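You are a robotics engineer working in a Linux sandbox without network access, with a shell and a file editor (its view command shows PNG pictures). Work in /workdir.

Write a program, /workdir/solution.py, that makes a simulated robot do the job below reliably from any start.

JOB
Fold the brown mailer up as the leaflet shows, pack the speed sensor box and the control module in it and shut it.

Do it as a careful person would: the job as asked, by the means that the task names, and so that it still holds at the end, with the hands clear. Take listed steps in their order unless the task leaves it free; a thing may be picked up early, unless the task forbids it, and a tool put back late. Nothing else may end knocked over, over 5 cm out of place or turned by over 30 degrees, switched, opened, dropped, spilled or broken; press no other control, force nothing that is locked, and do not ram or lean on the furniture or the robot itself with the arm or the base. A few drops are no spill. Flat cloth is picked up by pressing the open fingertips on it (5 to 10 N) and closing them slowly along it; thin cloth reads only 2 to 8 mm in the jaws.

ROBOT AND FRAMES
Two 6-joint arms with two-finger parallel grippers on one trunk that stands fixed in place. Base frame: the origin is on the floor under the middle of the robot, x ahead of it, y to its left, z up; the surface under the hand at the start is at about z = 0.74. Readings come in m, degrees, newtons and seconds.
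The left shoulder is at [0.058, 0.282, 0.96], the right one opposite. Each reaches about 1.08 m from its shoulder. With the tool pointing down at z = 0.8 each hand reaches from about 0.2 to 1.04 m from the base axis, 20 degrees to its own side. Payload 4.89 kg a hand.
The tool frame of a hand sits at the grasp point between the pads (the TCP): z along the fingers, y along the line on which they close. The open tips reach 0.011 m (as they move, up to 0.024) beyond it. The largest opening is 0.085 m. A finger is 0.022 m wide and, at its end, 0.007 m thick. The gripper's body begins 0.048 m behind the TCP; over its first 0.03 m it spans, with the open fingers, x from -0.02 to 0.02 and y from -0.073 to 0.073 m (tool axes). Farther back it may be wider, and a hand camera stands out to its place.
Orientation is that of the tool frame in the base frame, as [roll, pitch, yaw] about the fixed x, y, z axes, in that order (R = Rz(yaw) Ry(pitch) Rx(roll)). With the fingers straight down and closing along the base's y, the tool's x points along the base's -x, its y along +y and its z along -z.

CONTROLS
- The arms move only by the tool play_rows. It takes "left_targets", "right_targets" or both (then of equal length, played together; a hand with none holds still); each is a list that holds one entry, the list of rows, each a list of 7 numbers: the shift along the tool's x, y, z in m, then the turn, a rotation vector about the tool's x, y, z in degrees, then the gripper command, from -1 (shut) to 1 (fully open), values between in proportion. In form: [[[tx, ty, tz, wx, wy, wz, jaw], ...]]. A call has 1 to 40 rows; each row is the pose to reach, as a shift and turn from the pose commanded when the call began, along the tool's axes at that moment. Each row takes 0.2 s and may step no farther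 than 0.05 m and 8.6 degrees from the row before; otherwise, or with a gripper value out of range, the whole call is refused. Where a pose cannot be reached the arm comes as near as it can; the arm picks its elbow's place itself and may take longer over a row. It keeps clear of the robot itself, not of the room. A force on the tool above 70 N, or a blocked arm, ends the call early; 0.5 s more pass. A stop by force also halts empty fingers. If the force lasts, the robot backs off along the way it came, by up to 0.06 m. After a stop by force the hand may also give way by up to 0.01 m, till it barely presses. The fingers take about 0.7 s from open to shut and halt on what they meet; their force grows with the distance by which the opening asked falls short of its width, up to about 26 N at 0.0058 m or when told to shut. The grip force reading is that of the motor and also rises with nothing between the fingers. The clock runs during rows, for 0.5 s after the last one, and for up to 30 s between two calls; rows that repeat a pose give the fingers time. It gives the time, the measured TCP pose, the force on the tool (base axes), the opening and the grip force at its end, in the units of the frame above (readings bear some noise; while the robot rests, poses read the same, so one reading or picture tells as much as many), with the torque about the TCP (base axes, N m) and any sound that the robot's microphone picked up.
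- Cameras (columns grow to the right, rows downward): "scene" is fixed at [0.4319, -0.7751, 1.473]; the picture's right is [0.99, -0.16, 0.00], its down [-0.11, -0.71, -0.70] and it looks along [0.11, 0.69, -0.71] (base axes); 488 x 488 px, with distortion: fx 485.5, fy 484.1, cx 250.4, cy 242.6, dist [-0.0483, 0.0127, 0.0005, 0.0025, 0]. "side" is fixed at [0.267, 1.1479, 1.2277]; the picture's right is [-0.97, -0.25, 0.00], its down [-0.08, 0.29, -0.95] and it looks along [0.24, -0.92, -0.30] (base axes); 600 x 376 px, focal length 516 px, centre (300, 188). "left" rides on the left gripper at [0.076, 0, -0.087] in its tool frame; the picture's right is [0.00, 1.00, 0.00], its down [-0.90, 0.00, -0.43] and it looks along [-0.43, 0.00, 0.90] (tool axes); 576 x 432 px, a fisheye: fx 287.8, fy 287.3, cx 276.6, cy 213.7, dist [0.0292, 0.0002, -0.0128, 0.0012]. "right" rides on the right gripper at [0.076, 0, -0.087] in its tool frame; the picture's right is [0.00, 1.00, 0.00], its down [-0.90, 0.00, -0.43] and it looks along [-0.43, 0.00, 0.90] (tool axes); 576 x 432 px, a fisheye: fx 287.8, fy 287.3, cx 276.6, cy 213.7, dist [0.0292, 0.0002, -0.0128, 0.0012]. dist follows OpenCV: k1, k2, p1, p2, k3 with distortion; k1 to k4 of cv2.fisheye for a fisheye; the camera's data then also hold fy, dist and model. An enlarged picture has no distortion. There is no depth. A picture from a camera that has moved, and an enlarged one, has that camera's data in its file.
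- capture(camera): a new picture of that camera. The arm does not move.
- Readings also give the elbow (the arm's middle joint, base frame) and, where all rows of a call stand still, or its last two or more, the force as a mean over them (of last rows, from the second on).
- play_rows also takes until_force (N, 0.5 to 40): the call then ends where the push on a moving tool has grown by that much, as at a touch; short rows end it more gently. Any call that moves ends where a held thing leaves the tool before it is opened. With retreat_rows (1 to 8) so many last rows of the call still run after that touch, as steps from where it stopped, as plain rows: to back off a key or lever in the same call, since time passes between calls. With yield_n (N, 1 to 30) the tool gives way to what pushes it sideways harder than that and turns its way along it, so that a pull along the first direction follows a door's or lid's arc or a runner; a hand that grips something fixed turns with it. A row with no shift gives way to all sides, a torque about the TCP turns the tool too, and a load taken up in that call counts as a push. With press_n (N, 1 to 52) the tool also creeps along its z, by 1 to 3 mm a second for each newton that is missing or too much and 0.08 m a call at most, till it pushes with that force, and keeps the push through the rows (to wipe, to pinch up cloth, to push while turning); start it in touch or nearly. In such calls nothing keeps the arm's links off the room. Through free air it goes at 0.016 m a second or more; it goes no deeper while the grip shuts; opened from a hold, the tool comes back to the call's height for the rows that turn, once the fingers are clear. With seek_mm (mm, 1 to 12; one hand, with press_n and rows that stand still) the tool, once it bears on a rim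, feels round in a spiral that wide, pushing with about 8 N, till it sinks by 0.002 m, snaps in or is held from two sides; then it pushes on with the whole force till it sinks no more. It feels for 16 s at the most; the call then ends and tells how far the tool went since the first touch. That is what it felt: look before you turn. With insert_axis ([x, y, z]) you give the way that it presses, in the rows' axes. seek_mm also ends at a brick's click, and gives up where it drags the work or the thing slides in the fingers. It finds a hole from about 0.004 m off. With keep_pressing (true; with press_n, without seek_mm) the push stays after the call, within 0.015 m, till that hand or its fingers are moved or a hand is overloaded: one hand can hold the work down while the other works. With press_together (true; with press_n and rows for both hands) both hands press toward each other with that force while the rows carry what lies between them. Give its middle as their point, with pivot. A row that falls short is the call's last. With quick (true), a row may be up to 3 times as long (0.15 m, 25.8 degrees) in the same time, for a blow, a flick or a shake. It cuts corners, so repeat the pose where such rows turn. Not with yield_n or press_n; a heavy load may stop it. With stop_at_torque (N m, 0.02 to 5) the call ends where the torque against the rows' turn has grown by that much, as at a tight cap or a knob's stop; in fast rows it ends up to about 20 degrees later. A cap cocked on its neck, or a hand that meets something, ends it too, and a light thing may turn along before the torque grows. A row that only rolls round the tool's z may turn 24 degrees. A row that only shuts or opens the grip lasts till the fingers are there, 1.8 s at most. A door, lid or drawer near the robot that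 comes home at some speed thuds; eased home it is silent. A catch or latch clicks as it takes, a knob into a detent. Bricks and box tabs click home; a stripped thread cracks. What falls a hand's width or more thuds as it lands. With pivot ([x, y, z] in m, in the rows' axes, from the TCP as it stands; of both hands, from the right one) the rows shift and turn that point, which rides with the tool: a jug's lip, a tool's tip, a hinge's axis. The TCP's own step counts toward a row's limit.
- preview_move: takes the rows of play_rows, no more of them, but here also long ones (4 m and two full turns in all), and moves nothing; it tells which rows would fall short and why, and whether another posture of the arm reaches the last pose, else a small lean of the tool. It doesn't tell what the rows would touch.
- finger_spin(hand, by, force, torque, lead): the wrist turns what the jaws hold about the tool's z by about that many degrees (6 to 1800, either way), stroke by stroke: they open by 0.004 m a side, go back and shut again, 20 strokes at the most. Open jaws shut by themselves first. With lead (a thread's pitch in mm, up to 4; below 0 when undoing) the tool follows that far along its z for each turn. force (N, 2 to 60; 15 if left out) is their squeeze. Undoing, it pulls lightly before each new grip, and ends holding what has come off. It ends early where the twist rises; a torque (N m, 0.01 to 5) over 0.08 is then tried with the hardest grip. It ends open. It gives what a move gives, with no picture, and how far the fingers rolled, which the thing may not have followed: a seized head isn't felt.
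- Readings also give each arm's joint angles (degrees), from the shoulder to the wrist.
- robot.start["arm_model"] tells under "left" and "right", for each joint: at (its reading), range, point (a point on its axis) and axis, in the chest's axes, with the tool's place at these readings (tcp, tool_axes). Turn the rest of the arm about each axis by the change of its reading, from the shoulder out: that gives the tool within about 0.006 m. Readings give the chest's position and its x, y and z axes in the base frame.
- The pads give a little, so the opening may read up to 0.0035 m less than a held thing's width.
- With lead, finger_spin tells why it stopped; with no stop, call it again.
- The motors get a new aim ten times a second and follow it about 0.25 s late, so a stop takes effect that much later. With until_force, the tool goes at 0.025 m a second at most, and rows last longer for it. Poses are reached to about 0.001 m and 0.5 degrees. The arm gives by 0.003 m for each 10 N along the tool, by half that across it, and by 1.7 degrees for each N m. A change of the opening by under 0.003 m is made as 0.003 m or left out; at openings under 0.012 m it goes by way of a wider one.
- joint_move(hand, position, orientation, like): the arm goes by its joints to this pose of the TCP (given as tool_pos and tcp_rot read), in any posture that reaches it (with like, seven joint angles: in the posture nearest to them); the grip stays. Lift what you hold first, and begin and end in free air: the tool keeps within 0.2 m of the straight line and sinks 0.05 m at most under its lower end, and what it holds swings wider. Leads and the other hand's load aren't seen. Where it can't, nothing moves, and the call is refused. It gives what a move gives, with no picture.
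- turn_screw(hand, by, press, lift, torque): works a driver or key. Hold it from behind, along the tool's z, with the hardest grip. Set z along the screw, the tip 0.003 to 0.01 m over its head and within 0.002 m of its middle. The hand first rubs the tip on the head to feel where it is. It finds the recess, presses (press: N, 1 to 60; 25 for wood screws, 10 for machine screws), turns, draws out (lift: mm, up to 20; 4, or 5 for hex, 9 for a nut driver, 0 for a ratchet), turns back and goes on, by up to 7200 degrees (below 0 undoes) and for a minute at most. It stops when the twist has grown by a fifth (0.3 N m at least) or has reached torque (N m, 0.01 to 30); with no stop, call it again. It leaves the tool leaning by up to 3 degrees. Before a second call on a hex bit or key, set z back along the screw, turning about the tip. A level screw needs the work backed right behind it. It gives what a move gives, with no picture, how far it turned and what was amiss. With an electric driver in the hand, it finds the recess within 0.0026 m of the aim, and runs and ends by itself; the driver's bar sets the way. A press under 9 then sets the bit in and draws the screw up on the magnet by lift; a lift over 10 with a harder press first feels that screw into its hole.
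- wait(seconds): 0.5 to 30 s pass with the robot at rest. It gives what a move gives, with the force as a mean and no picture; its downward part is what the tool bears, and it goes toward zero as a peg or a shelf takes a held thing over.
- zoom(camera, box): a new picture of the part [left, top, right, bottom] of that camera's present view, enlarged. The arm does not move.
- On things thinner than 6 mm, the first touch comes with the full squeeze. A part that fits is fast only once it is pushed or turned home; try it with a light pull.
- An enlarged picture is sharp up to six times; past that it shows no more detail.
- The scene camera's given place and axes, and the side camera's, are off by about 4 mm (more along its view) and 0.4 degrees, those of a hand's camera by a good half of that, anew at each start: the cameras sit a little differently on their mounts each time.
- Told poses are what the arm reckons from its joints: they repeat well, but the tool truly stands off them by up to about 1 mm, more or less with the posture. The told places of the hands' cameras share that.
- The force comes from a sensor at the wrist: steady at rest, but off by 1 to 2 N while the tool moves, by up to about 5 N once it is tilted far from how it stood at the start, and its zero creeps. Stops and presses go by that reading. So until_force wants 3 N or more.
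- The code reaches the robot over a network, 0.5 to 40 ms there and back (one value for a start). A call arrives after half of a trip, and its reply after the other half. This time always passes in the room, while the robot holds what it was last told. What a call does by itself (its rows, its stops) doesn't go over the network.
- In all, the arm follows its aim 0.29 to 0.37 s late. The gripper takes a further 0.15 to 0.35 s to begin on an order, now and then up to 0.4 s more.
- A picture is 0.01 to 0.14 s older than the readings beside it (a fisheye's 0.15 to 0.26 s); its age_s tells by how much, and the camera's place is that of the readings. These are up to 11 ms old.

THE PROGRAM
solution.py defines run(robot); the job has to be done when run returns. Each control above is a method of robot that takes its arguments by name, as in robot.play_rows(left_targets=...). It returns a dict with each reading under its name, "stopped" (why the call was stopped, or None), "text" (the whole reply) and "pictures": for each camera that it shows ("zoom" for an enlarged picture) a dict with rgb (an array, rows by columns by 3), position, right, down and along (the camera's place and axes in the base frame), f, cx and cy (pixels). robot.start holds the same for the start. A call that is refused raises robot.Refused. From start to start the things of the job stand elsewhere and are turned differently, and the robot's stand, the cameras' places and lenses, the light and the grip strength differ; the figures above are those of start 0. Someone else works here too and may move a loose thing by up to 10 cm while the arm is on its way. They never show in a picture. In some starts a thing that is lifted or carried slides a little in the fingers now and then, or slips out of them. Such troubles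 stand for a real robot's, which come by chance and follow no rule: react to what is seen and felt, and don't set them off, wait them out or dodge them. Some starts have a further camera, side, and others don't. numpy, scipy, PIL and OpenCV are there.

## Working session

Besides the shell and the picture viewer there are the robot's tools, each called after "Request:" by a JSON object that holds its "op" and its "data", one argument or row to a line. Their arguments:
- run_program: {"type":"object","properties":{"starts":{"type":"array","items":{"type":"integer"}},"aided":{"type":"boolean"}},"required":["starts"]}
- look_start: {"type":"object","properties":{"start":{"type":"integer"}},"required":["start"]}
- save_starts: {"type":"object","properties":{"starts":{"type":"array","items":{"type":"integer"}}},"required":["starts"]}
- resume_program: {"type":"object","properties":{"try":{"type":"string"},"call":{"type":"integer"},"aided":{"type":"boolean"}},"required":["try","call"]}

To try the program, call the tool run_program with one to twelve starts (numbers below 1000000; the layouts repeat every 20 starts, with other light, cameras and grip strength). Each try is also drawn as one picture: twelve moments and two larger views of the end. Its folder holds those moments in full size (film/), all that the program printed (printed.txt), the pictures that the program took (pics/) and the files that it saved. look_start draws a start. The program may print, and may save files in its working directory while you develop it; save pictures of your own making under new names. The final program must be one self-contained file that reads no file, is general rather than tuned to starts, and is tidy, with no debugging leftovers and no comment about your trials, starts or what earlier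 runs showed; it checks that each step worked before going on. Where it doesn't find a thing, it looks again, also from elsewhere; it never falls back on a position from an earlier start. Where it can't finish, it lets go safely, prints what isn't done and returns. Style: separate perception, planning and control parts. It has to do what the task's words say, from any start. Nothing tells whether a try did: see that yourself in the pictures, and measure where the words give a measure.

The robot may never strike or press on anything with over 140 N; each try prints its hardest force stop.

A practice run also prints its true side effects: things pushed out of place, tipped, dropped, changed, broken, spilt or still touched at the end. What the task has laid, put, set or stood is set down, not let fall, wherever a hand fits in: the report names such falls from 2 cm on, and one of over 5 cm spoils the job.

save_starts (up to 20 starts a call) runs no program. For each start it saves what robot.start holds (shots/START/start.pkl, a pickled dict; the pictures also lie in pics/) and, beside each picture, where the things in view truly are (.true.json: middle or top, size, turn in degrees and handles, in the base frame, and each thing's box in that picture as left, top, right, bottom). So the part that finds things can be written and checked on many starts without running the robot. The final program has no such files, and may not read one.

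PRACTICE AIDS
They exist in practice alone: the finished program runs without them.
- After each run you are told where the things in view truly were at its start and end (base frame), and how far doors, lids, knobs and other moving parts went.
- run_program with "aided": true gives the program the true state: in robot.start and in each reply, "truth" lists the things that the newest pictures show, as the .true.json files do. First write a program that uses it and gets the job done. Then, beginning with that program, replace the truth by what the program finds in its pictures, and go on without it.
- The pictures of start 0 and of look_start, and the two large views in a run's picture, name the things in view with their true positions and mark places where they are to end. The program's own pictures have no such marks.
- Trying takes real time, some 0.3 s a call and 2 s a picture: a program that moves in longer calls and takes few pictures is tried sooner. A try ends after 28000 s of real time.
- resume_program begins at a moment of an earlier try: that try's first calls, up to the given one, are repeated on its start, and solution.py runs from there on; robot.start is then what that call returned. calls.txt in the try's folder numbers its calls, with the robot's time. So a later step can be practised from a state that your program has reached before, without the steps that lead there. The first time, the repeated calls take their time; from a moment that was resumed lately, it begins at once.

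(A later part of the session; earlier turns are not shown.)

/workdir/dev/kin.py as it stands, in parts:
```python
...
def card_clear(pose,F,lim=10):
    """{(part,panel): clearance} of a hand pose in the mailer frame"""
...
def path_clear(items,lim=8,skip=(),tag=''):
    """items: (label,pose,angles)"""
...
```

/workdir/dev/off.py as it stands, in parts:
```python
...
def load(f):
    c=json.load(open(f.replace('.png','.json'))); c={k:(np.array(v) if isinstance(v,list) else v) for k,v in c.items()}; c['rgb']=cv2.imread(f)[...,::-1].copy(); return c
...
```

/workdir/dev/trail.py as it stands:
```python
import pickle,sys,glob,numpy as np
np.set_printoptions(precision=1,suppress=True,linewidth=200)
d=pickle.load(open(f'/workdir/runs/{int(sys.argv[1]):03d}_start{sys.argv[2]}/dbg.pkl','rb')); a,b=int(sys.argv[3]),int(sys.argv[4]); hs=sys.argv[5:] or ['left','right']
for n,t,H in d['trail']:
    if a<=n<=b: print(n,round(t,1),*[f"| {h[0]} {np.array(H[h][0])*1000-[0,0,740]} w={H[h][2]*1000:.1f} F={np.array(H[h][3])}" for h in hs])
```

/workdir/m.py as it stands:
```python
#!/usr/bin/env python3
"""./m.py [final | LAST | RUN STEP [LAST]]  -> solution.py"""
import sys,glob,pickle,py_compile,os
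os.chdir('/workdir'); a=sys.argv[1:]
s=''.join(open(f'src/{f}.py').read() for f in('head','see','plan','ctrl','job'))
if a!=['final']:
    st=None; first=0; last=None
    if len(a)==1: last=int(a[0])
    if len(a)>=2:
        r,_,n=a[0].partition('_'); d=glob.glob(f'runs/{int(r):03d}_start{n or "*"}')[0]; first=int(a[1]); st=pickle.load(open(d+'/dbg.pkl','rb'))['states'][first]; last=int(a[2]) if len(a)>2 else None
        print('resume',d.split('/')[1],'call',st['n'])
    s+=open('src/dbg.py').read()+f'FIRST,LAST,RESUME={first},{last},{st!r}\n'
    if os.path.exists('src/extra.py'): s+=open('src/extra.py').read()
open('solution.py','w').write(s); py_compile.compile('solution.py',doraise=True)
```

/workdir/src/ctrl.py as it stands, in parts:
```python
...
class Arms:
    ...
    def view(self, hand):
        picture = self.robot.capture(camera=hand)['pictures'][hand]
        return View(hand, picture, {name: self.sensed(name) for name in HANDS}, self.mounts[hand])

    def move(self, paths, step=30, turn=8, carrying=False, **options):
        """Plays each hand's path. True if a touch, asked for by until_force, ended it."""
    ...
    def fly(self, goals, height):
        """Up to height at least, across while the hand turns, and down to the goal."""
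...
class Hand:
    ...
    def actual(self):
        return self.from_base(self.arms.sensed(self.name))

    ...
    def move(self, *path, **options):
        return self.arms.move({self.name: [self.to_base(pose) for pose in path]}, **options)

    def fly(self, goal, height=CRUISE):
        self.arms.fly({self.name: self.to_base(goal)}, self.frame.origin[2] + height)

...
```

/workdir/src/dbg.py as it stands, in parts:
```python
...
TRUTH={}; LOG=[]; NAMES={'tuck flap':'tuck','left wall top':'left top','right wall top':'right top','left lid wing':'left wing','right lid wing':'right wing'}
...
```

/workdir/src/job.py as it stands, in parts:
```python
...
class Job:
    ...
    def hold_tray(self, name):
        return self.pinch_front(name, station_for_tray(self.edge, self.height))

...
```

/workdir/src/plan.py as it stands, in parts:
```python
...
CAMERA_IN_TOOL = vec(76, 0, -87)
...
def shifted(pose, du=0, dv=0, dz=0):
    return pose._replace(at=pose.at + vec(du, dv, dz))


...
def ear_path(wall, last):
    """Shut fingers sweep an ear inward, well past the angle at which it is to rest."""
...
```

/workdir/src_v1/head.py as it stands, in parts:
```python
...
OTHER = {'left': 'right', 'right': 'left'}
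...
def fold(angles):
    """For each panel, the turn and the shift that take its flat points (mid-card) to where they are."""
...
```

View /workdir/runs/043_start3/film.png

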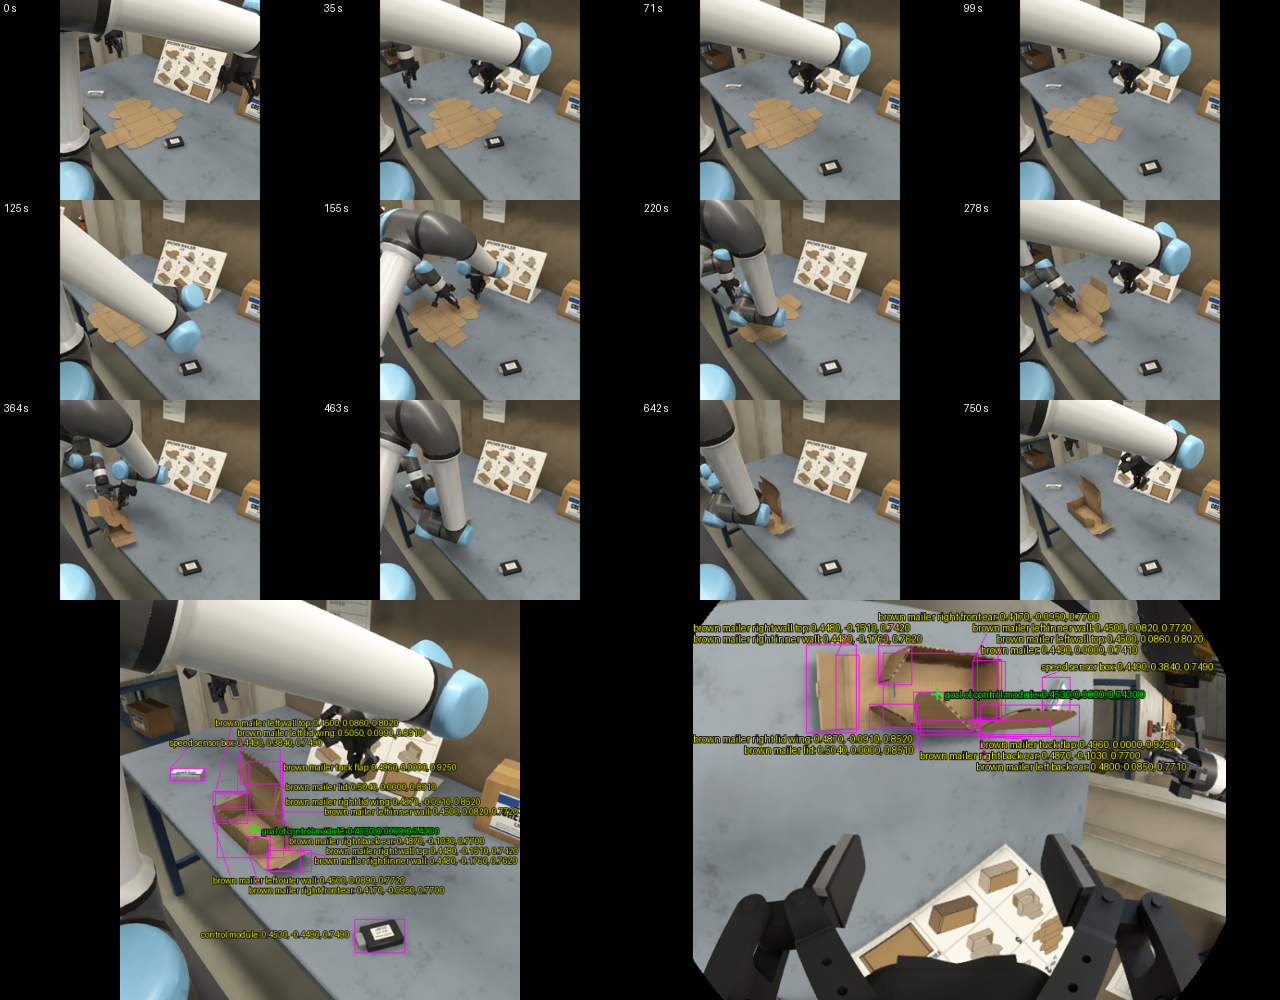

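```bash
cd /workdir && python dev/trail.py 43 3 211 272; sed -n 218,231p runs/043_start3/calls.txt | cut -c1-200; ls runs/043_start3/film
```

```text
212 390.0 | l [364.4  82.7 117.2] w=62.4 F=[ 1.   1.8 -1.8] | r [ 428.6 -231.2  276.5] w=85.2 F=[ 0.7  0.8 -0.3]
214 391.9 | l [355.1  54.8  53.9] w=62.4 F=[ 0.8  1.7 -1.7] | r [ 428.6 -231.2  276.5] w=85.2 F=[ 0.8  0.7 -0.3]
215 393.6 | l [355.1  54.8  53.8] w=2.9 F=[ 0.8  2.  -1.6] | r [ 428.6 -231.2  276.5] w=85.2 F=[ 1.1  0.7 -0.5]
216 395.7 | l [393.8  38.4  54. ] w=2.9 F=[ 1.1  1.6 -1.9] | r [ 428.6 -231.2  276.5] w=85.2 F=[ 0.9  0.5 -0.5]
217 397.8 | l [393.6  38.2  54. ] w=2.9 F=[ 1.   1.5 -2.1] | r [ 550.2 -210.1  276.8] w=85.2 F=[ 0.   0.6 -1.1]
219 401.4 | l [393.8  38.3  54.1] w=2.9 F=[ 0.8  1.8 -2.7] | r [ 562.4 -162.5   72.8] w=0.0 F=[ 1.1 -0.1 -0.5]
220 410.1 | l [387.5  45.9  53.7] w=6.0 F=[-17.9  28.    2.7] | r [473.  -72.4  45.2] w=0.0 F=[ 14.  -27.3  13.5]
221 414.1 | l [393.6  38.2  53.7] w=2.9 F=[ 0.8  1.9 -2.4] | r [ 469.8 -121.    38.4] w=0.0 F=[ 0.3  2.  -0.5]
222 415.4 | l [393.6  38.   53.7] w=2.9 F=[ 1.   1.7 -1.8] | r [ 439.7 -162.1   86.4] w=0.0 F=[-0.4  2.1 -0.8]
223 419.7 | l [393.7  38.1  53.7] w=2.9 F=[ 0.6  1.6 -1.8] | r [344.9 -93.   97.6] w=0.0 F=[-1.2  1.2  0.3]
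224 427.2 | l [393.6  38.1  53.8] w=2.9 F=[ 0.5  1.6 -2.2] | r [417.1 -62.7  56.9] w=0.0 F=[-0.7 -0.1  0.2]
225 430.9 | l [393.6  38.1  53.8] w=2.9 F=[ 0.3  1.7 -2.4] | r [ 411.8 -113.    57.1] w=0.0 F=[-1.   1.2 -0.1]
226 432.3 | l [393.6  38.   53.8] w=2.9 F=[ 0.9  1.2 -2.3] | r [ 395.5 -120.6  125.2] w=0.0 F=[-0.9  0.6 -0.1]
227 434.0 | l [393.6  38.   53.8] w=43.9 F=[ 0.8  1.6 -2. ] | r [ 395.6 -120.5  125. ] w=0.0 F=[-0.7  0.7 -0.4]
228 435.5 | l [393.4  71.9 126.2] w=43.9 F=[ 1.   1.4 -2.4] | r [ 395.5 -120.4  125.1] w=0.0 F=[-0.8  0.4 -0.3]
229 440.0 | l [549.  210.3 276.6] w=85.2 F=[ 1.2  1.  -3.4] | r [ 549.9 -210.2  276.8] w=85.2 F=[-0.3  0.7 -0.3]
232 441.8 | l [548.9 210.2 276.6] w=85.2 F=[ 1.3  1.3 -3.2] | r [ 549.9 -210.2  276.8] w=85.2 F=[-0.1  1.  -0.6]
235 446.4 | l [394.1 100.7 117.2] w=61.9 F=[ 0.9  1.7 -1.9] | r [ 549.8 -210.3  276.8] w=85.2 F=[ 0.6  0.6 -0.3]
237 448.4 | l [394.5  70.9  53.6] w=61.9 F=[ 1.1  1.9 -1.6] | r [ 549.8 -210.3  276.8] w=85.2 F=[ 0.8  0.4 -0.3]
238 450.4 | l [394.3  70.9  53.5] w=2.9 F=[ 1.1  1.4 -1.5] | r [ 549.8 -210.2  276.8] w=85.2 F=[ 0.8  0.3 -0.4]
240 454.1 | l [394.3  70.9  53.5] w=2.9 F=[ 0.7  1.5 -1.6] | r [ 562.1 -132.    72.5] w=0.0 F=[ 0.5 -0.4 -0.6]
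241 462.8 | l [392.4  75.3  53.2] w=6.5 F=[-4.8 16.2 -2.3] | r [469.9 -36.2  39.3] w=0.0 F=[  5.2 -13.6   0.5]
242 466.7 | l [394.1  71.2  53.7] w=2.9 F=[ 0.9  1.9 -2.3] | r [469.9 -89.1  38.1] w=0.0 F=[-0.2  1.7  0. ]
243 468.1 | l [394.   71.   53.7] w=2.9 F=[ 0.9  1.6 -1.7] | r [ 439.3 -129.7   86.7] w=0.0 F=[ 0.4  1.9 -0.9]
244 472.4 | l [394.1  71.2  53.6] w=2.9 F=[ 0.7  1.6 -1.9] | r [345.7 -59.1  97.4] w=0.0 F=[-0.8  0.8  0. ]
245 479.9 | l [393.8  71.2  53.7] w=3.1 F=[-0.6  1.9 -1.7] | r [418.1 -29.7  56.4] w=0.0 F=[ 0.6 -0.6 -0.1]
246 483.6 | l [394.1  71.2  53.6] w=2.9 F=[ 0.9  1.6 -2.1] | r [412.1 -79.7  57. ] w=0.0 F=[-0.9  0.9 -0.3]
247 484.9 | l [394.   71.1  53.6] w=2.9 F=[ 1.2  1.8 -1.9] | r [394.7 -87.2 124.4] w=0.0 F=[-1.   1.  -0.7]
248 486.6 | l [394.1  71.2  53.6] w=43.9 F=[ 0.8  1.4 -2.2] | r [394.9 -87.  124.5] w=0.0 F=[-1.   0.8 -0.8]
249 488.1 | l [393.9 104.9 125.9] w=43.9 F=[ 0.9  1.4 -2.5] | r [394.8 -86.9 124.5] w=0.0 F=[-1.3  1.1 -1. ]
250 492.6 | l [549.6 210.4 276.6] w=85.2 F=[ 1.4  1.7 -3.1] | r [ 549.8 -210.3  276.6] w=85.2 F=[-0.4  0.6 -0.9]
253 497.4 | l [549.7 210.4 276.4] w=85.2 F=[ 1.2  1.7 -3.1] | r [396.2 -17.7 116.8] w=61.9 F=[-0.5 -0.1 -0.5]
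255 499.3 | l [549.8 210.3 276.3] w=85.2 F=[ 1.1  1.4 -3.3] | r [395.4  11.6  52.6] w=61.9 F=[0.1 1.  0.4]
256 501.4 | l [549.7 210.2 276.3] w=85.2 F=[ 1.3  1.9 -3.4] | r [395.5  11.6  52.6] w=2.9 F=[0.4 0.9 0. ]
257 503.3 | l [549.7 210.2 276.3] w=85.2 F=[ 1.3  1.4 -2.9] | r [393.7 -38.9  53.3] w=2.9 F=[-0.4  1.7 -0.6]
258 504.8 | l [549.7 210.2 276.3] w=85.2 F=[ 1.   1.7 -3.1] | r [394.  -38.9  53.3] w=2.9 F=[-0.4  1.3 -0.5]
260 508.4 | l [564.5 161.4  72.3] w=0.0 F=[ 1.5  1.4 -2.8] | r [394.  -39.   53.4] w=2.9 F=[ 0.2  0.9 -0.3]
261 517.1 | l [469.2  62.9  39.2] w=0.0 F=[ 0.4  1.5 -1.6] | r [394.  -39.   53.4] w=3.1 F=[ 0.   0.1 -0.2]
262 521.0 | l [471.4 120.3  38.5] w=0.0 F=[ 1.4  0.8 -2.5] | r [393.8 -38.8  53.2] w=2.9 F=[-0.7  0.6 -0.2]
263 522.2 | l [441.8 161.6  86.4] w=0.0 F=[ 1.7  0.6 -2.8] | r [393.7 -38.8  53.3] w=2.9 F=[-1.   0.4 -0.3]
264 526.5 | l [345.9  92.9  97.2] w=0.0 F=[0.7 0.6 0.1] | r [393.8 -38.9  53.2] w=2.9 F=[-1.2  0.4 -0.3]
265 534.0 | l [418.7  61.9  57.2] w=0.0 F=[ 1.7  2.2 -0.3] | r [393.7 -39.   53.3] w=2.9 F=[-1.5 -0.4 -0.6]
266 537.7 | l [413.4 112.6  57.5] w=0.0 F=[ 0.9  0.9 -0.5] | r [393.8 -38.9  53.2] w=2.9 F=[-0.9  0.7 -0.4]
267 539.0 | l [396.1 120.5 124.3] w=0.0 F=[ 1.   1.1 -0.6] | r [393.8 -38.8  53.2] w=2.9 F=[-0.6  0.4 -0.7]
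268 540.7 | l [396.4 120.4 124.3] w=0.0 F=[ 0.7  1.2 -0.6] | r [393.8 -38.8  53.3] w=43.9 F=[-0.8  0.7 -0.7]
269 542.2 | l [396.3 120.3 124.4] w=0.0 F=[ 0.7  1.4 -0.7] | r [393.9 -72.1 125.3] w=43.9 F=[-0.2  1.1 -0.8]
270 546.7 | l [549.9 211.1 276. ] w=85.2 F=[ 1.4  1.2 -3. ] | r [ 550.5 -209.1  276.5] w=85.2 F=[-0.6  1.4 -0.9]
218 397.8 s capture
219 401.4 s play_rows
220 410.1 s play_rows
221 414.1 s play_rows
222 415.4 s play_rows
223 419.7 s play_rows
224 427.2 s play_rows
225 430.9 s play_rows
226 432.3 s play_rows
227 434.0 s play_rows
228 435.5 s play_rows
229 440.0 s play_rows
230 440.0 s capture
231 440.0 s capture
00_0s.png
01_35s.png
02_71s.png
03_99s.png
04_125s.png
05_155s.png
06_220s.png
07_278s.png
08_364s.png
09_463s.png
10_642s.png
11_750s.png
```

```bash
cd /workdir && python dev/trail.py 43 11 100 112; sed -n 1,30p runs/043_start11/printed.txt | cut -c1-220
```

```text
101 159.3 | l [321.  -92.5  35.2] w=0.0 F=[ 0.2  0.9 -0.1] | r [ 454.3 -209.7  276.3] w=85.1 F=[-0.2 -0.2 -1.1]
102 161.0 | l [320.8 -92.2  24. ] w=0.0 F=[0.  1.6 8.8] | r [ 454.2 -209.6  276.4] w=85.1 F=[ 0.  -0.1 -0.9]
103 162.0 | l [320.8 -92.1  23.9] w=0.0 F=[-1.5  2.2 23.8] | r [ 454.  -209.6  276.5] w=85.1 F=[ 0.  -0.2 -0.6]
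104 162.8 | l [320.8 -92.   23.9] w=0.0 F=[-2.   2.1 26.6] | r [ 454.  -209.6  276.5] w=85.1 F=[-0.1 -0.4 -1. ]
105 165.3 | l [320.9 -92.   23.9] w=0.0 F=[-1.6  2.2 26.4] | r [ 318.  -224.3  104.2] w=0.0 F=[ 0.  -0.5  0. ]
106 166.3 | l [320.9 -92.   23.9] w=0.0 F=[-2.3  2.  26.7] | r [ 318.1 -224.1   53.9] w=0.0 F=[-0.1 -0.4  0.3]
107 167.5 | l [320.9 -92.   23.9] w=0.0 F=[-2.2  2.3 26.6] | r [ 318.  -223.8   28.7] w=0.0 F=[ 0.1 -0.6 -0.1]
108 169.2 | l [320.7 -92.1  24.5] w=0.0 F=[0.2 1.4 3. ] | r [ 318.2 -224.7   24.7] w=0.0 F=[ 0.5 -0.6  1. ]
109 170.7 | l [321.  -91.9  24.8] w=12.9 F=[1.2 1.5 4.5] | r [ 317.3 -224.6   24. ] w=0.0 F=[-0.4 -0.5  0.6]
110 172.1 | l [321.2 -79.1  39.6] w=12.0 F=[ 0.5  0.6 -0.2] | r [ 317.4 -224.6   24. ] w=0.0 F=[-0.6  0.   1.4]
111 173.3 | l [321.6 -41.8  85.7] w=12.0 F=[ 1.3  0.9 -0.7] | r [ 317.4 -224.6   24. ] w=0.0 F=[-0.4 -0.6  0.8]
112 174.8 | l [321.6 -42.1  85.8] w=12.0 F=[ 1.5  1.  -0.8] | r [ 317.3 -224.6   24.4] w=12.0 F=[-0.1 -0.2  1.4]
  [6] edge 265.0 at [-27.5  50.5] -126.7 mis 0.004 err [-1.   1.1] 0.1
0 find the mailer and th t=4 F=1
  [35] look at [-21.   30.7] -69.6 mis 0.003 err [0.2 1.3] -0.2
  [50] look at [-19.8  23.1] -23.6 mis 0.003 err [1.  0.6] -0.2
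  [66] look at [-1.6  0. ] -1.4 mis 0.002 err [ 1.6 -0.3] -0.4
1 lay the blank straight t=102 F=12
  [80] cal [ 0.3 -0.8 -0.9 -1.3  2.1 -1.9] [ 1.  -0.  -0.2 -1.   0.3  0.4] at [-3.3  0.6] -1.3 mis 0.002 err [-0.1  0.2] -0.2
2 measure the cameras ag t=122 F=2
  [98] look at [-2.8  0.5] -1.3 mis 0.002 err [0.4 0.1] -0.2 tuck=24
3 raise the tuck flap of t=154 F=28
   [108] NOTE stopped in row 4 (right hand): the force on the tool passed its limit at 80 N (the readings are from after the stop); the commanded pose is now the measured one
Trouble while trying to raise the right inner wall off the table: a move ended early (stopped in row 4 (right hand): the force on the tool passed its limit at 80 N (the readings are from after the stop); the commanded po
  [117] look at [-4.8  1.9] -1.5 mis 0.002 err [0.3 0.3] 0.1
  [134] look at [-5.3  1.9] -1.4 mis 0.002 err [0.3 0. ] -0.0 Rinner=25/26
4 raise the right inner  t=209 F=28
  [152] look at [-4.4  2.2] -1.4 mis 0.003 err [0.6 0.1] -0.1 Linner=24/25
5 raise the left inner w t=238 F=28
  [168] look at [-6.7  2.1] 2.7 mis 0.002 err [0.3 0.1] 0.1 back=51 lid=1/1 tuck=26/25
6 raise the lid off the  t=275 F=34
  [187] look at [-5.9  6.1] 5.1 mis 0.002 err [0.2 1.1] -0.1 front=89 Lfe=-32 Rfe=-31
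7 fold the front wall up t=323 F=42
  [194] pinch at [-0.5  0.2] -0.1  err [0.5 0.3] 0.0 back=49/50
  [199] look at [-0.8  0.3] -0.1 mis 0.006 err [0.2 0.3] -0.0 front=89 back=50
   [213] NOTE stopped in row 4 (left hand): the held thing left the tool; the commanded pose is now the measured one
  [218] look at [ 0.7 -4.5] -1.8 mis 0.003 err [1.  0.9] 0.0 front=79 back=90 Lbe=-26/-27 Rbe=-26/-27
8 fold the back wall up t=384 F=42
  [225] pinch at [-2.   0.1] -0.1  err [-0.   0.7] 0.1 back=85/85
  [238] look at [-27.8   0.3] -0.2 mis 0.018 err [0.7 0.3] -0.2 front=90 back=90 tuck=26/19! Rfe=-23 Rbe=82/14 Rwing=0/31!
Trouble while trying to fold the right ears in: an ear still stands out.
  [241] look at [-27.7   0.3] -0.2 mis 0.018 err [0.8 0.3] -0.2 tuck=26/19! Rbe=82/14! Rwing=0/31!
```

```bash
cd /workdir && cat > /tmp/t.py <<'E'
exec(open('/workdir/dev/kin.py').read())
for back in (90,87,78):
  for lid in (0,4):
    path=ear_path('back',165)
    path_clear([(a,p,{'front':90,'back':back,'lid':lid,'tuck':35,'right back ear':max(a,-27),'right front ear':-30,'right inner':26}) for a,p in path],lim=16,skip=('right back ear',),tag=f'{back} {lid}')
for a,p in path[::2]:
    cc=card_clear(p,fold({'front':90,'back':89,'lid':1,'tuck':35,'right back ear':max(a,-27),'right front ear':-30,'right inner':26}),25)
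    print(round(a),p.at,p.at+p.axes@CAMERA_IN_TOOL,{k[0]:round(float(d)) for k,d in cc.items() if k[1]=='right wing'})
E
python /tmp/t.py; grep -n -A16 "^def ear_path" src_v1/plan.py; grep -n -A16 "def fold_ears" src_v1/job.py
```

```text
90 0 coupler|Rbe:3@-61 knuckle|Rbe:4@-68 link|Rbe:8@-34 pad|back:10@165 coupler|Rwing:10@55 pad|Router:12@90 pad|base:12@110 fback|back:13@165 coupler|Rinner:13@76 fback|Router:14@76 fback|base:15@117 pad|table:15@90
90 4 coupler|Rbe:3@-61 knuckle|Rbe:4@-68 link|Rbe:8@-34 coupler|Rwing:9@55 pad|back:10@165 pad|Router:12@90 pad|base:12@110 fback|back:13@165 coupler|Rinner:13@76 fback|Router:14@76 fback|base:15@117 pad|table:15@90 block|Rwing:16@165
87 0 coupler|Rbe:2@-61 knuckle|Rbe:3@-68 link|Rbe:8@-34 pad|back:12@165 pad|Router:12@90 pad|base:12@110 coupler|Rinner:13@76 coupler|Rwing:14@55 fback|Router:14@76 fback|base:15@117 pad|table:15@90 fback|back:15@165
87 4 coupler|Rbe:2@-61 knuckle|Rbe:3@-68 link|Rbe:8@-34 pad|back:12@165 coupler|Rwing:12@55 pad|Router:12@90 pad|base:12@110 coupler|Rinner:13@76 fback|Router:14@76 fback|base:15@117 pad|table:15@90 fback|back:15@165
78 0 coupler|Rbe:1@-68 knuckle|Rbe:3@-68 link|Rbe:7@-47 pad|Router:12@90 cam|Rwing:12@-68 pad|base:12@110 coupler|Rinner:13@76 fback|Router:14@76 fback|base:15@117 pad|back:15@-41 pad|table:15@90
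78 4 coupler|Rbe:1@-68 knuckle|Rbe:3@-68 link|Rbe:7@-47 cam|Rwing:12@-68 pad|Router:12@90 pad|base:12@110 coupler|Rinner:13@76 fback|Router:14@76 fback|base:15@117 pad|back:15@-41 pad|table:15@90
-68 [94.8 95.4 38.1] [105.3  94.7 153.1] {'cam': 25, 'coupler': 24}
-54 [102.   92.2  38.1] [112.6  91.4 153.1] {'cam': 23}
-41 [109.1  87.9  38.1] [117.7  87.8 153.3] {'cam': 21}
-27 [116.7  82.6  38.1] [122.6  83.8 153.4] {'cam': 20}
-13 [124.4  75.8  38.2] [127.8  76.4 153.7] {'cam': 18}
1 [130.1  66.9  38.4] [132.   65.5 153.9] {'cam': 17}
14 [133.   56.7  38.8] [134.7  48.9 154. ] {'cam': 18}
28 [132.8  46.1  39.2] [133.9  21.6 152.1] {}
42 [131.1  34.6  39.2] [130.2  -7.1 147. ] {}
55 [126.   26.6  39.1] [118.8 -37.3 135.1] {'coupler': 11, 'knuckle': 20}
69 [118.6  17.2  38.1] [108.  -65.6 118. ] {'coupler': 19}
83 [112.8  12.3  37.3] [104.9 -81.7 103.9] {'coupler': 22}
96 [104.2  12.7  37.9] [103.1 -89.5  91.9] {'coupler': 24, 'knuckle': 25}
110 [95.6 13.5 38.6] [ 98.5 -91.2  87.3] {'coupler': 24}
124 [82.5  6.4 38.9] [ 87.8 -99.5  84.8] {}
138 [74.3  8.2 39.2] [ 82.2 -98.6  82.4] {}
151 [69.1 14.2 39.4] [ 79.8 -93.4  80.1] {}
165 [64.9 21.1 39.6] [ 77.5 -86.8  78.8] {'link': 22, 'block': 22, 'knuckle': 25}
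219:def ear_path(wall, last):
220-    """Shut fingers sweep an ear inward, well past the angle at which it is to rest."""
221-    keys = [-50, -15, 15, 45, 90, 130, 160]
222-    leans = [(50, 20, -60), (48, 20, -55), (45, 18, -30), (45, 0, -30), (35, -20, -65), (33, -25, -90), (30, -30, -90)]
223-    name, path = f'right {wall} ear', []
224-    for angle in steps(-55, last, 7):
225-        if wall == 'back':
226-            axes, height = attitude(*(np.interp(angle, keys, column) for column in np.transpose(leans))), 15
227-        else:
228-            axes, height = attitude(6, np.interp(angle, [100, 150], [-14, -6]), -90), 32
229-        pose = on_panel({wall: 90, name: angle}, name, 33, 0, axes)
230-        path.append((angle, shifted(pose, dz=height - tips_of(pose)[:, 2].min())))
231-    return path
232-
233-
234-def side_path():
235-    """The inner finger raises the side and rolls the inner wall down over the ears; the outer one backs the wall."""
315:    def fold_ears(self, side):
316-        holder, hand = self.pinch_front(OTHER[side]), self.hand(side)
317-        names = [f'{side} back ear', f'{side} front ear']
318-        self.unsettled = {'back': (60, 100), 'front': (70, 100), **{name: (-40, 100) for name in names}}
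319-        for wall, last, entry in (('back', 165, (40, 10, 40)), ('front', 160, (0, -10, 40))):
320-            path = ear_path(wall, last)
321-            hand.fly(shifted(path[0][1], *entry), 190)
322-            hand.move(*(pose for _, pose in path), step=15)
323-            hand.move(*(pose for angle, pose in path[::-1] if angle > 62))
324-            hand.move(backed(hand.aim, 70))
325-        self.let_go(holder)
326-        angles = self.look({'back': 78, **dict.fromkeys(names, 82)})
327-        expect(min(angles[name] for name in names) > 55, 'an ear still stands out')
328-
329-    def stand_back_wall(self):
330-        holder, hand = self.pinch_front('right'), self.hand('left')
331-        first = self.mailer.angles['back'] - 15
```

View /workdir/runs/043_start3/film/08_364s.png

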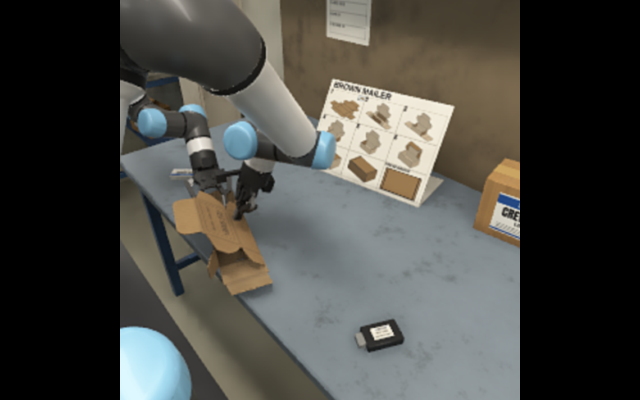

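```bash
cd /workdir && ls runs/043_start{11,19,6}/film; for s in 11 19 6; do grep -E "^(8|9|10) " runs/043_start$s/printed.txt; done; python - <<'E'
import pickle
d=pickle.load(open('/workdir/runs/043_start3/dbg.pkl','rb'))
for L in d['log']:
    t=L['truth']; print(L['n'],{k:(round(t[k].get('now',0)),t[k]['n']) for k in ('tuck','lid','back','right wing','right back ear') if k in t})
E
python - <<'E'
from PIL import Image
im=Image.open('/workdir/runs/043_start3/film/09_463s.png').crop((120,100,380,360)).resize((780,780),Image.LANCZOS); im.save('/workdir/v/a.png')
E
```

```text
runs/043_start11/film:
00_0s.png
01_32s.png
02_68s.png
03_93s.png
04_122s.png
05_172s.png
06_220s.png
07_306s.png
08_385s.png
09_486s.png
10_673s.png
11_734s.png

runs/043_start19/film:
00_0s.png
01_34s.png
02_68s.png
03_93s.png
04_121s.png
05_177s.png
06_222s.png
07_316s.png
08_406s.png
09_513s.png
10_707s.png
11_779s.png

runs/043_start6/film:
00_0s.png
01_34s.png
02_59s.png
03_101s.png
04_133s.png
05_166s.png
06_220s.png
07_284s.png
08_360s.png
09_504s.png
10_628s.png
11_754s.png
8 fold the back wall up t=384 F=42
9 fold the right ears in t=491 F=44
10 fold the left ears in t=541 F=3
8 fold the back wall up t=406 F=42
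9 fold the right ears in t=513 F=31
10 fold the left ears in t=568 F=2
8 fold the back wall up t=335 F=43
9 fold the right ears in t=498 F=33
10 fold the left ears in t=548 F=3
17 {'tuck': (0, 17), 'lid': (0, 17), 'back': (0, 17), 'right wing': (0, 13), 'right back ear': (0, 17)}
59 {'tuck': (0, 59), 'lid': (0, 59), 'back': (0, 56), 'right wing': (0, 59), 'right back ear': (0, 59)}
76 {'tuck': (0, 66), 'lid': (0, 66), 'back': (0, 76), 'right wing': (0, 76), 'right back ear': (0, 76)}
108 {'tuck': (26, 105), 'lid': (0, 105), 'back': (0, 108), 'right wing': (0, 108), 'right back ear': (0, 108)}
126 {'tuck': (26, 105), 'lid': (0, 123), 'back': (0, 126), 'right wing': (0, 126), 'right back ear': (0, 126)}
144 {'tuck': (26, 105), 'lid': (0, 141), 'back': (0, 144), 'right wing': (0, 144), 'right back ear': (0, 144)}
161 {'tuck': (35, 161), 'lid': (2, 161), 'back': (49, 158), 'right wing': (0, 161), 'right back ear': (0, 161)}
180 {'tuck': (35, 180), 'lid': (2, 180), 'back': (48, 177), 'right wing': (0, 180), 'right back ear': (0, 180)}
192 {'tuck': (34, 192), 'lid': (2, 192), 'back': (46, 189), 'right wing': (0, 192), 'right back ear': (0, 192)}
211 {'tuck': (34, 211), 'lid': (0, 211), 'back': (90, 208), 'right wing': (0, 211), 'right back ear': (-27, 211)}
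231 {'tuck': (26, 231), 'lid': (0, 231), 'back': (89, 231), 'right wing': (35, 231), 'right back ear': (10, 231)}
234 {'tuck': (26, 234), 'lid': (0, 234), 'back': (89, 234), 'right wing': (35, 234), 'right back ear': (10, 234)}
252 {'tuck': (26, 252), 'lid': (-1, 252), 'back': (88, 252), 'right wing': (50, 252), 'right back ear': (53, 252)}
272 {'tuck': (26, 272), 'lid': (0, 272), 'back': (77, 268), 'right wing': (49, 272), 'right back ear': (53, 272)}
297 {'tuck': (26, 297), 'lid': (1, 297), 'back': (88, 293), 'right wing': (49, 297), 'right back ear': (53, 297)}
324 {'tuck': (26, 324), 'lid': (0, 324), 'back': (89, 320), 'right wing': (50, 324), 'right back ear': (39, 324)}
327 {'tuck': (26, 327), 'lid': (0, 327), 'back': (89, 320), 'right wing': (50, 327), 'right back ear': (39, 327)}
354 {'tuck': (26, 354), 'lid': (-1, 354), 'back': (89, 350), 'right wing': (50, 354), 'right back ear': (38, 354)}
357 {'tuck': (26, 357), 'lid': (-1, 357), 'back': (89, 350), 'right wing': (50, 357), 'right back ear': (38, 357)}
384 {'tuck': (26, 384), 'lid': (-1, 384), 'back': (89, 380), 'right wing': (50, 384), 'right back ear': (37, 384)}
```

View /workdir/v/a.png

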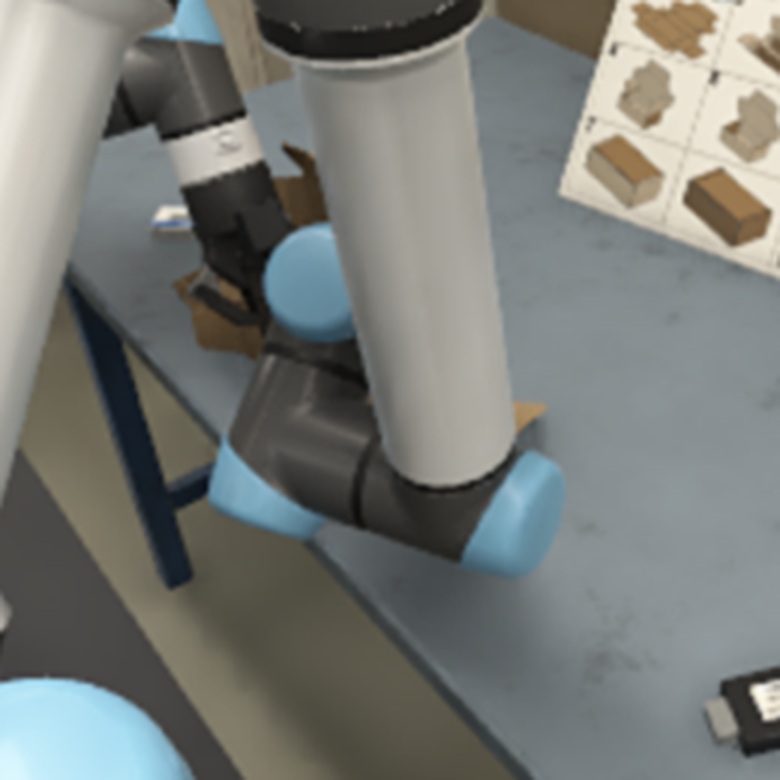

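```bash
cd /workdir && cat > src/extra.py <<'E'
def fold_ears(self, side):
    holder, hand = self.hold_tray(OTHER[side]), self.hand(side)
    path = ear_path('back', 165)
    def show(tag):
        for c in ('left','right'): self.arms.view(c)
        print(tag, self.arms.robot.n, hand.actual.at, hand.force, {k:(round(TRUTH[k].get('now',0)),TRUTH[k]['n']) for k in ('right wing','right back ear','back','lid','tuck') if k in TRUTH})
    show('start')
    hand.fly(shifted(path[0][1], 70,20,35), 190); show('entry')
    for a,p in path[:19:2]:
        hand.move(p, step=15); show(round(a))
    raise Unfinished
Job.fold_ears=fold_ears
Job.retreat=lambda s:None
E
./m.py 43_3 9 10
```

```text
resume 043_start3 call 211
```

Request:
{"op": "resume_program", "data": {
  "try": "043_start3",
  "call": 211,
  "aided": true
}}

```text
start 3: the program ran to its end; ended at 413 s after 42 calls; force stops 0; side effects: wj mailer front is still touched; wj mailer right back ear is still touched; picture: runs/044_start3/film.png
truly, at the start (base frame, m): brown mailer middle [0.479, -0.133, 0.741], turned -9.0 degrees; speed sensor box middle [0.424, 0.299, 0.749], turned 138.0 degrees; brown mailer inside top [0.479, -0.129, 0.743], turned -9.0 degrees; control module middle [0.499, -0.314, 0.749], turned 153.0 degrees; brown mailer tuck flap middle [0.517, 0.101, 0.741], turned to -0.0 degrees (shut 90.0, open 0.0); brown mailer lid middle [0.504, 0.026, 0.741], turned to -0.0 degrees (shut 90.0, open 0.0); brown mailer right lid wing middle [0.602, 0.01, 0.741], turned to 0.0 degrees (shut 90.0, open 0.0); brown mailer left lid wing middle [0.407, 0.042, 0.741], turned to 0.0 degrees (shut 90.0, open 0.0); brown mailer back wall middle [0.492, -0.053, 0.741],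 turned to -0.0 degrees (shut 90.0, open 0.0); brown mailer right back ear middle [0.598, -0.071, 0.741], turned to 0.0 degrees (shut 90.0, open 0.0); brown mailer left back ear middle [0.385, -0.037, 0.741], turned to 0.0 degrees (shut 90.0, open 0.0); brown mailer right front ear middle [0.572, -0.23, 0.741], turned to -0.0 degrees (shut 90.0, open 0.0); crew four box middle [0.99, -0.5, 0.82], turned -82.0 degrees; brown mailer front wall middle [0.466, -0.214, 0.741], turned to 0.0 degrees (shut 90.0, open 0.0); brown mailer right inner wall middle [0.661, -0.163, 0.741], turned to -0.0 degrees (shut 90.0, open 0.0); brown mailer right wall top middle [0.629, -0.158, 0.741], turned to -0.0 degrees (shut 90.0, open 0.0)
truly, at the end (base frame, m): brown mailer middle [0.441, 0.002, 0.742], turned -91.0 degrees; speed sensor box middle [0.449, 0.384, 0.749], turned 137.0 degrees; brown mailer inside top [0.445, 0.002, 0.743], turned -91.0 degrees; control module middle [0.453, -0.449, 0.749], turned 154.0 degrees; brown mailer right back ear middle [0.474, -0.103, 0.77], turned to 32.3 degrees (shut 90.0, open 0.0); brown mailer front wall middle [0.39, 0.003, 0.772], turned to 91.4 degrees (shut 90.0, open 0.0); brown mailer right outer wall middle [0.438, -0.117, 0.742], turned to -1.2 degrees (shut 90.0, open 0.0); brown mailer right wall top middle [0.437, -0.15, 0.741], turned to 1.0 degrees (shut 90.0, open 0.0); brown mailer right inner wall middle [0.436, -0.18, 0.754], turned to 25.5 degrees (shut 90.0, open 0.0); brown mailer left front ear middle [0.38, 0.107, 0.77], turned to -32.7 degrees (shut 90.0, open 0.0); brown mailer right lid wing middle [0.477, -0.098, 0.852], turned to 0.1 degrees (shut 90.0, open 0.0); brown mailer right front ear middle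 [0.375, -0.1, 0.771], turned to -32.7 degrees (shut 90.0, open 0.0); brown mailer back wall middle [0.489, 0.001, 0.772], turned to 96.5 degrees (shut 90.0, open 0.0); brown mailer left outer wall middle [0.444, 0.12, 0.741], turned to 0.3 degrees (shut 90.0, open 0.0); brown mailer lid middle [0.48, 0.001, 0.851], turned to -0.2 degrees (shut 90.0, open 0.0); brown mailer left lid wing middle [0.482, 0.1, 0.851], turned to 0.1 degrees (shut 90.0, open 0.0)
truly, parts that move: brown mailer tuck flap turns from 90 (shut) to 0 (open) degrees: -0 at the start, -0 to 57.9 on the way, 34.4 at the end; brown mailer lid turns from 90 (shut) to 0 (open) degrees: -0 at the start, -7.9 to 11.5 on the way, -0.2 at the end; brown mailer right lid wing turns from 90 (shut) to 0 (open) degrees: 0 at the start, 0 to 0.1 on the way, 0.1 at the end; brown mailer left lid wing turns from 90 (shut) to 0 (open) degrees: 0 at the start, 0 to 0.1 on the way, 0.1 at the end; brown mailer back wall turns from 90 (shut) to 0 (open) degrees: -0 at the start, -0 to 156.1 on the way, 96.5 at the end; brown mailer right back ear turns from 90 (shut) to 0 (open) degrees: 0 at the start, -53.8 to 32.3 on the way, 32.3 at the end; brown mailer left back ear turns from 90 (shut) to 0 (open) degrees: 0 at the start, -53.8 to 0.2 on the way, -27.1 at the end; brown mailer right front ear turns from 90 (shut) to 0 (open) degrees: -0 at the start, -68.3 to -0 on the way, -32.7 at the end
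  [218] pinch at [-2.3  0.5] 0.2  err [-0.5  0.3] 0.2 back=87/87
start 220 [212.  103.7 276.4] [-0.8  0.2  0.2] {'right wing': (0, 213), 'back': (87, 220), 'lid': (0, 220), 'tuck': (34, 220)}
entry 223 [165.5 115.4  72.2] [-0.6  0.8 -0.4] {'right wing': (0, 223), 'right back ear': (-27, 223), 'back': (87, 223), 'lid': (0, 223), 'tuck': (34, 220)}
-68 226 [95.5 95.7 37.7] [-0.2  0.1 -0.8] {'right wing': (0, 226), 'right back ear': (-27, 226), 'back': (87, 226), 'lid': (0, 226), 'tuck': (34, 220)}
-54 229 [102.5  92.4  37.8] [ 0.   0.4 -1.4] {'right wing': (0, 229), 'right back ear': (-27, 229), 'back': (87, 229), 'lid': (0, 229), 'tuck': (34, 220)}
-41 232 [109.8  87.9  37.8] [-1.   0.9 -0.8] {'right wing': (0, 232), 'right back ear': (-27, 232), 'back': (87, 232), 'lid': (0, 232), 'tuck': (34, 220)}
-27 235 [117.4  83.   38.3] [-0.9  0.2  0.4] {'right wing': (0, 235), 'right back ear': (-25, 235), 'back': (87, 235), 'lid': (0, 235), 'tuck': (34, 220)}
-13 238 [125.1  76.   38.2] [-1.3  0.4 -0.3] {'right wing': (0, 238), 'right back ear': (-14, 238), 'back': (87, 238), 'lid': (0, 238), 'tuck': (34, 220)}
1 241 [130.7  67.4  38.7] [-1.7  0.4 -0.9] {'right wing': (0, 241), 'right back ear': (-3, 241), 'back': (88, 241), 'lid': (0, 241), 'tuck': (34, 220)}
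14 244 [133.7  57.6  38.5] [-2.   1.9 -0.7] {'right wing': (0, 244), 'right back ear': (10, 244), 'back': (88, 244), 'lid': (0, 244), 'tuck': (34, 220)}
28 247 [133.6  46.3  38.8] [-2.2  1.1 -0.4] {'right wing': (0, 247), 'right back ear': (22, 247), 'back': (91, 247), 'lid': (0, 247), 'tuck': (34, 220)}
42 250 [132.6  35.2  39.7] [-0.7  3.3  1.6] {'right wing': (0, 250), 'right back ear': (32, 250), 'back': (96, 250), 'lid': (0, 250), 'tuck': (34, 220)}
55 253 [129.5  29.6  42.2] [4.9 9.8 7.6] {'right wing': (0, 253), 'right back ear': (32, 253), 'back': (96, 253), 'lid': (0, 253), 'tuck': (34, 220)}
9 fold the right ears in t=413 F=13
Not done: fold the right ears in.
```

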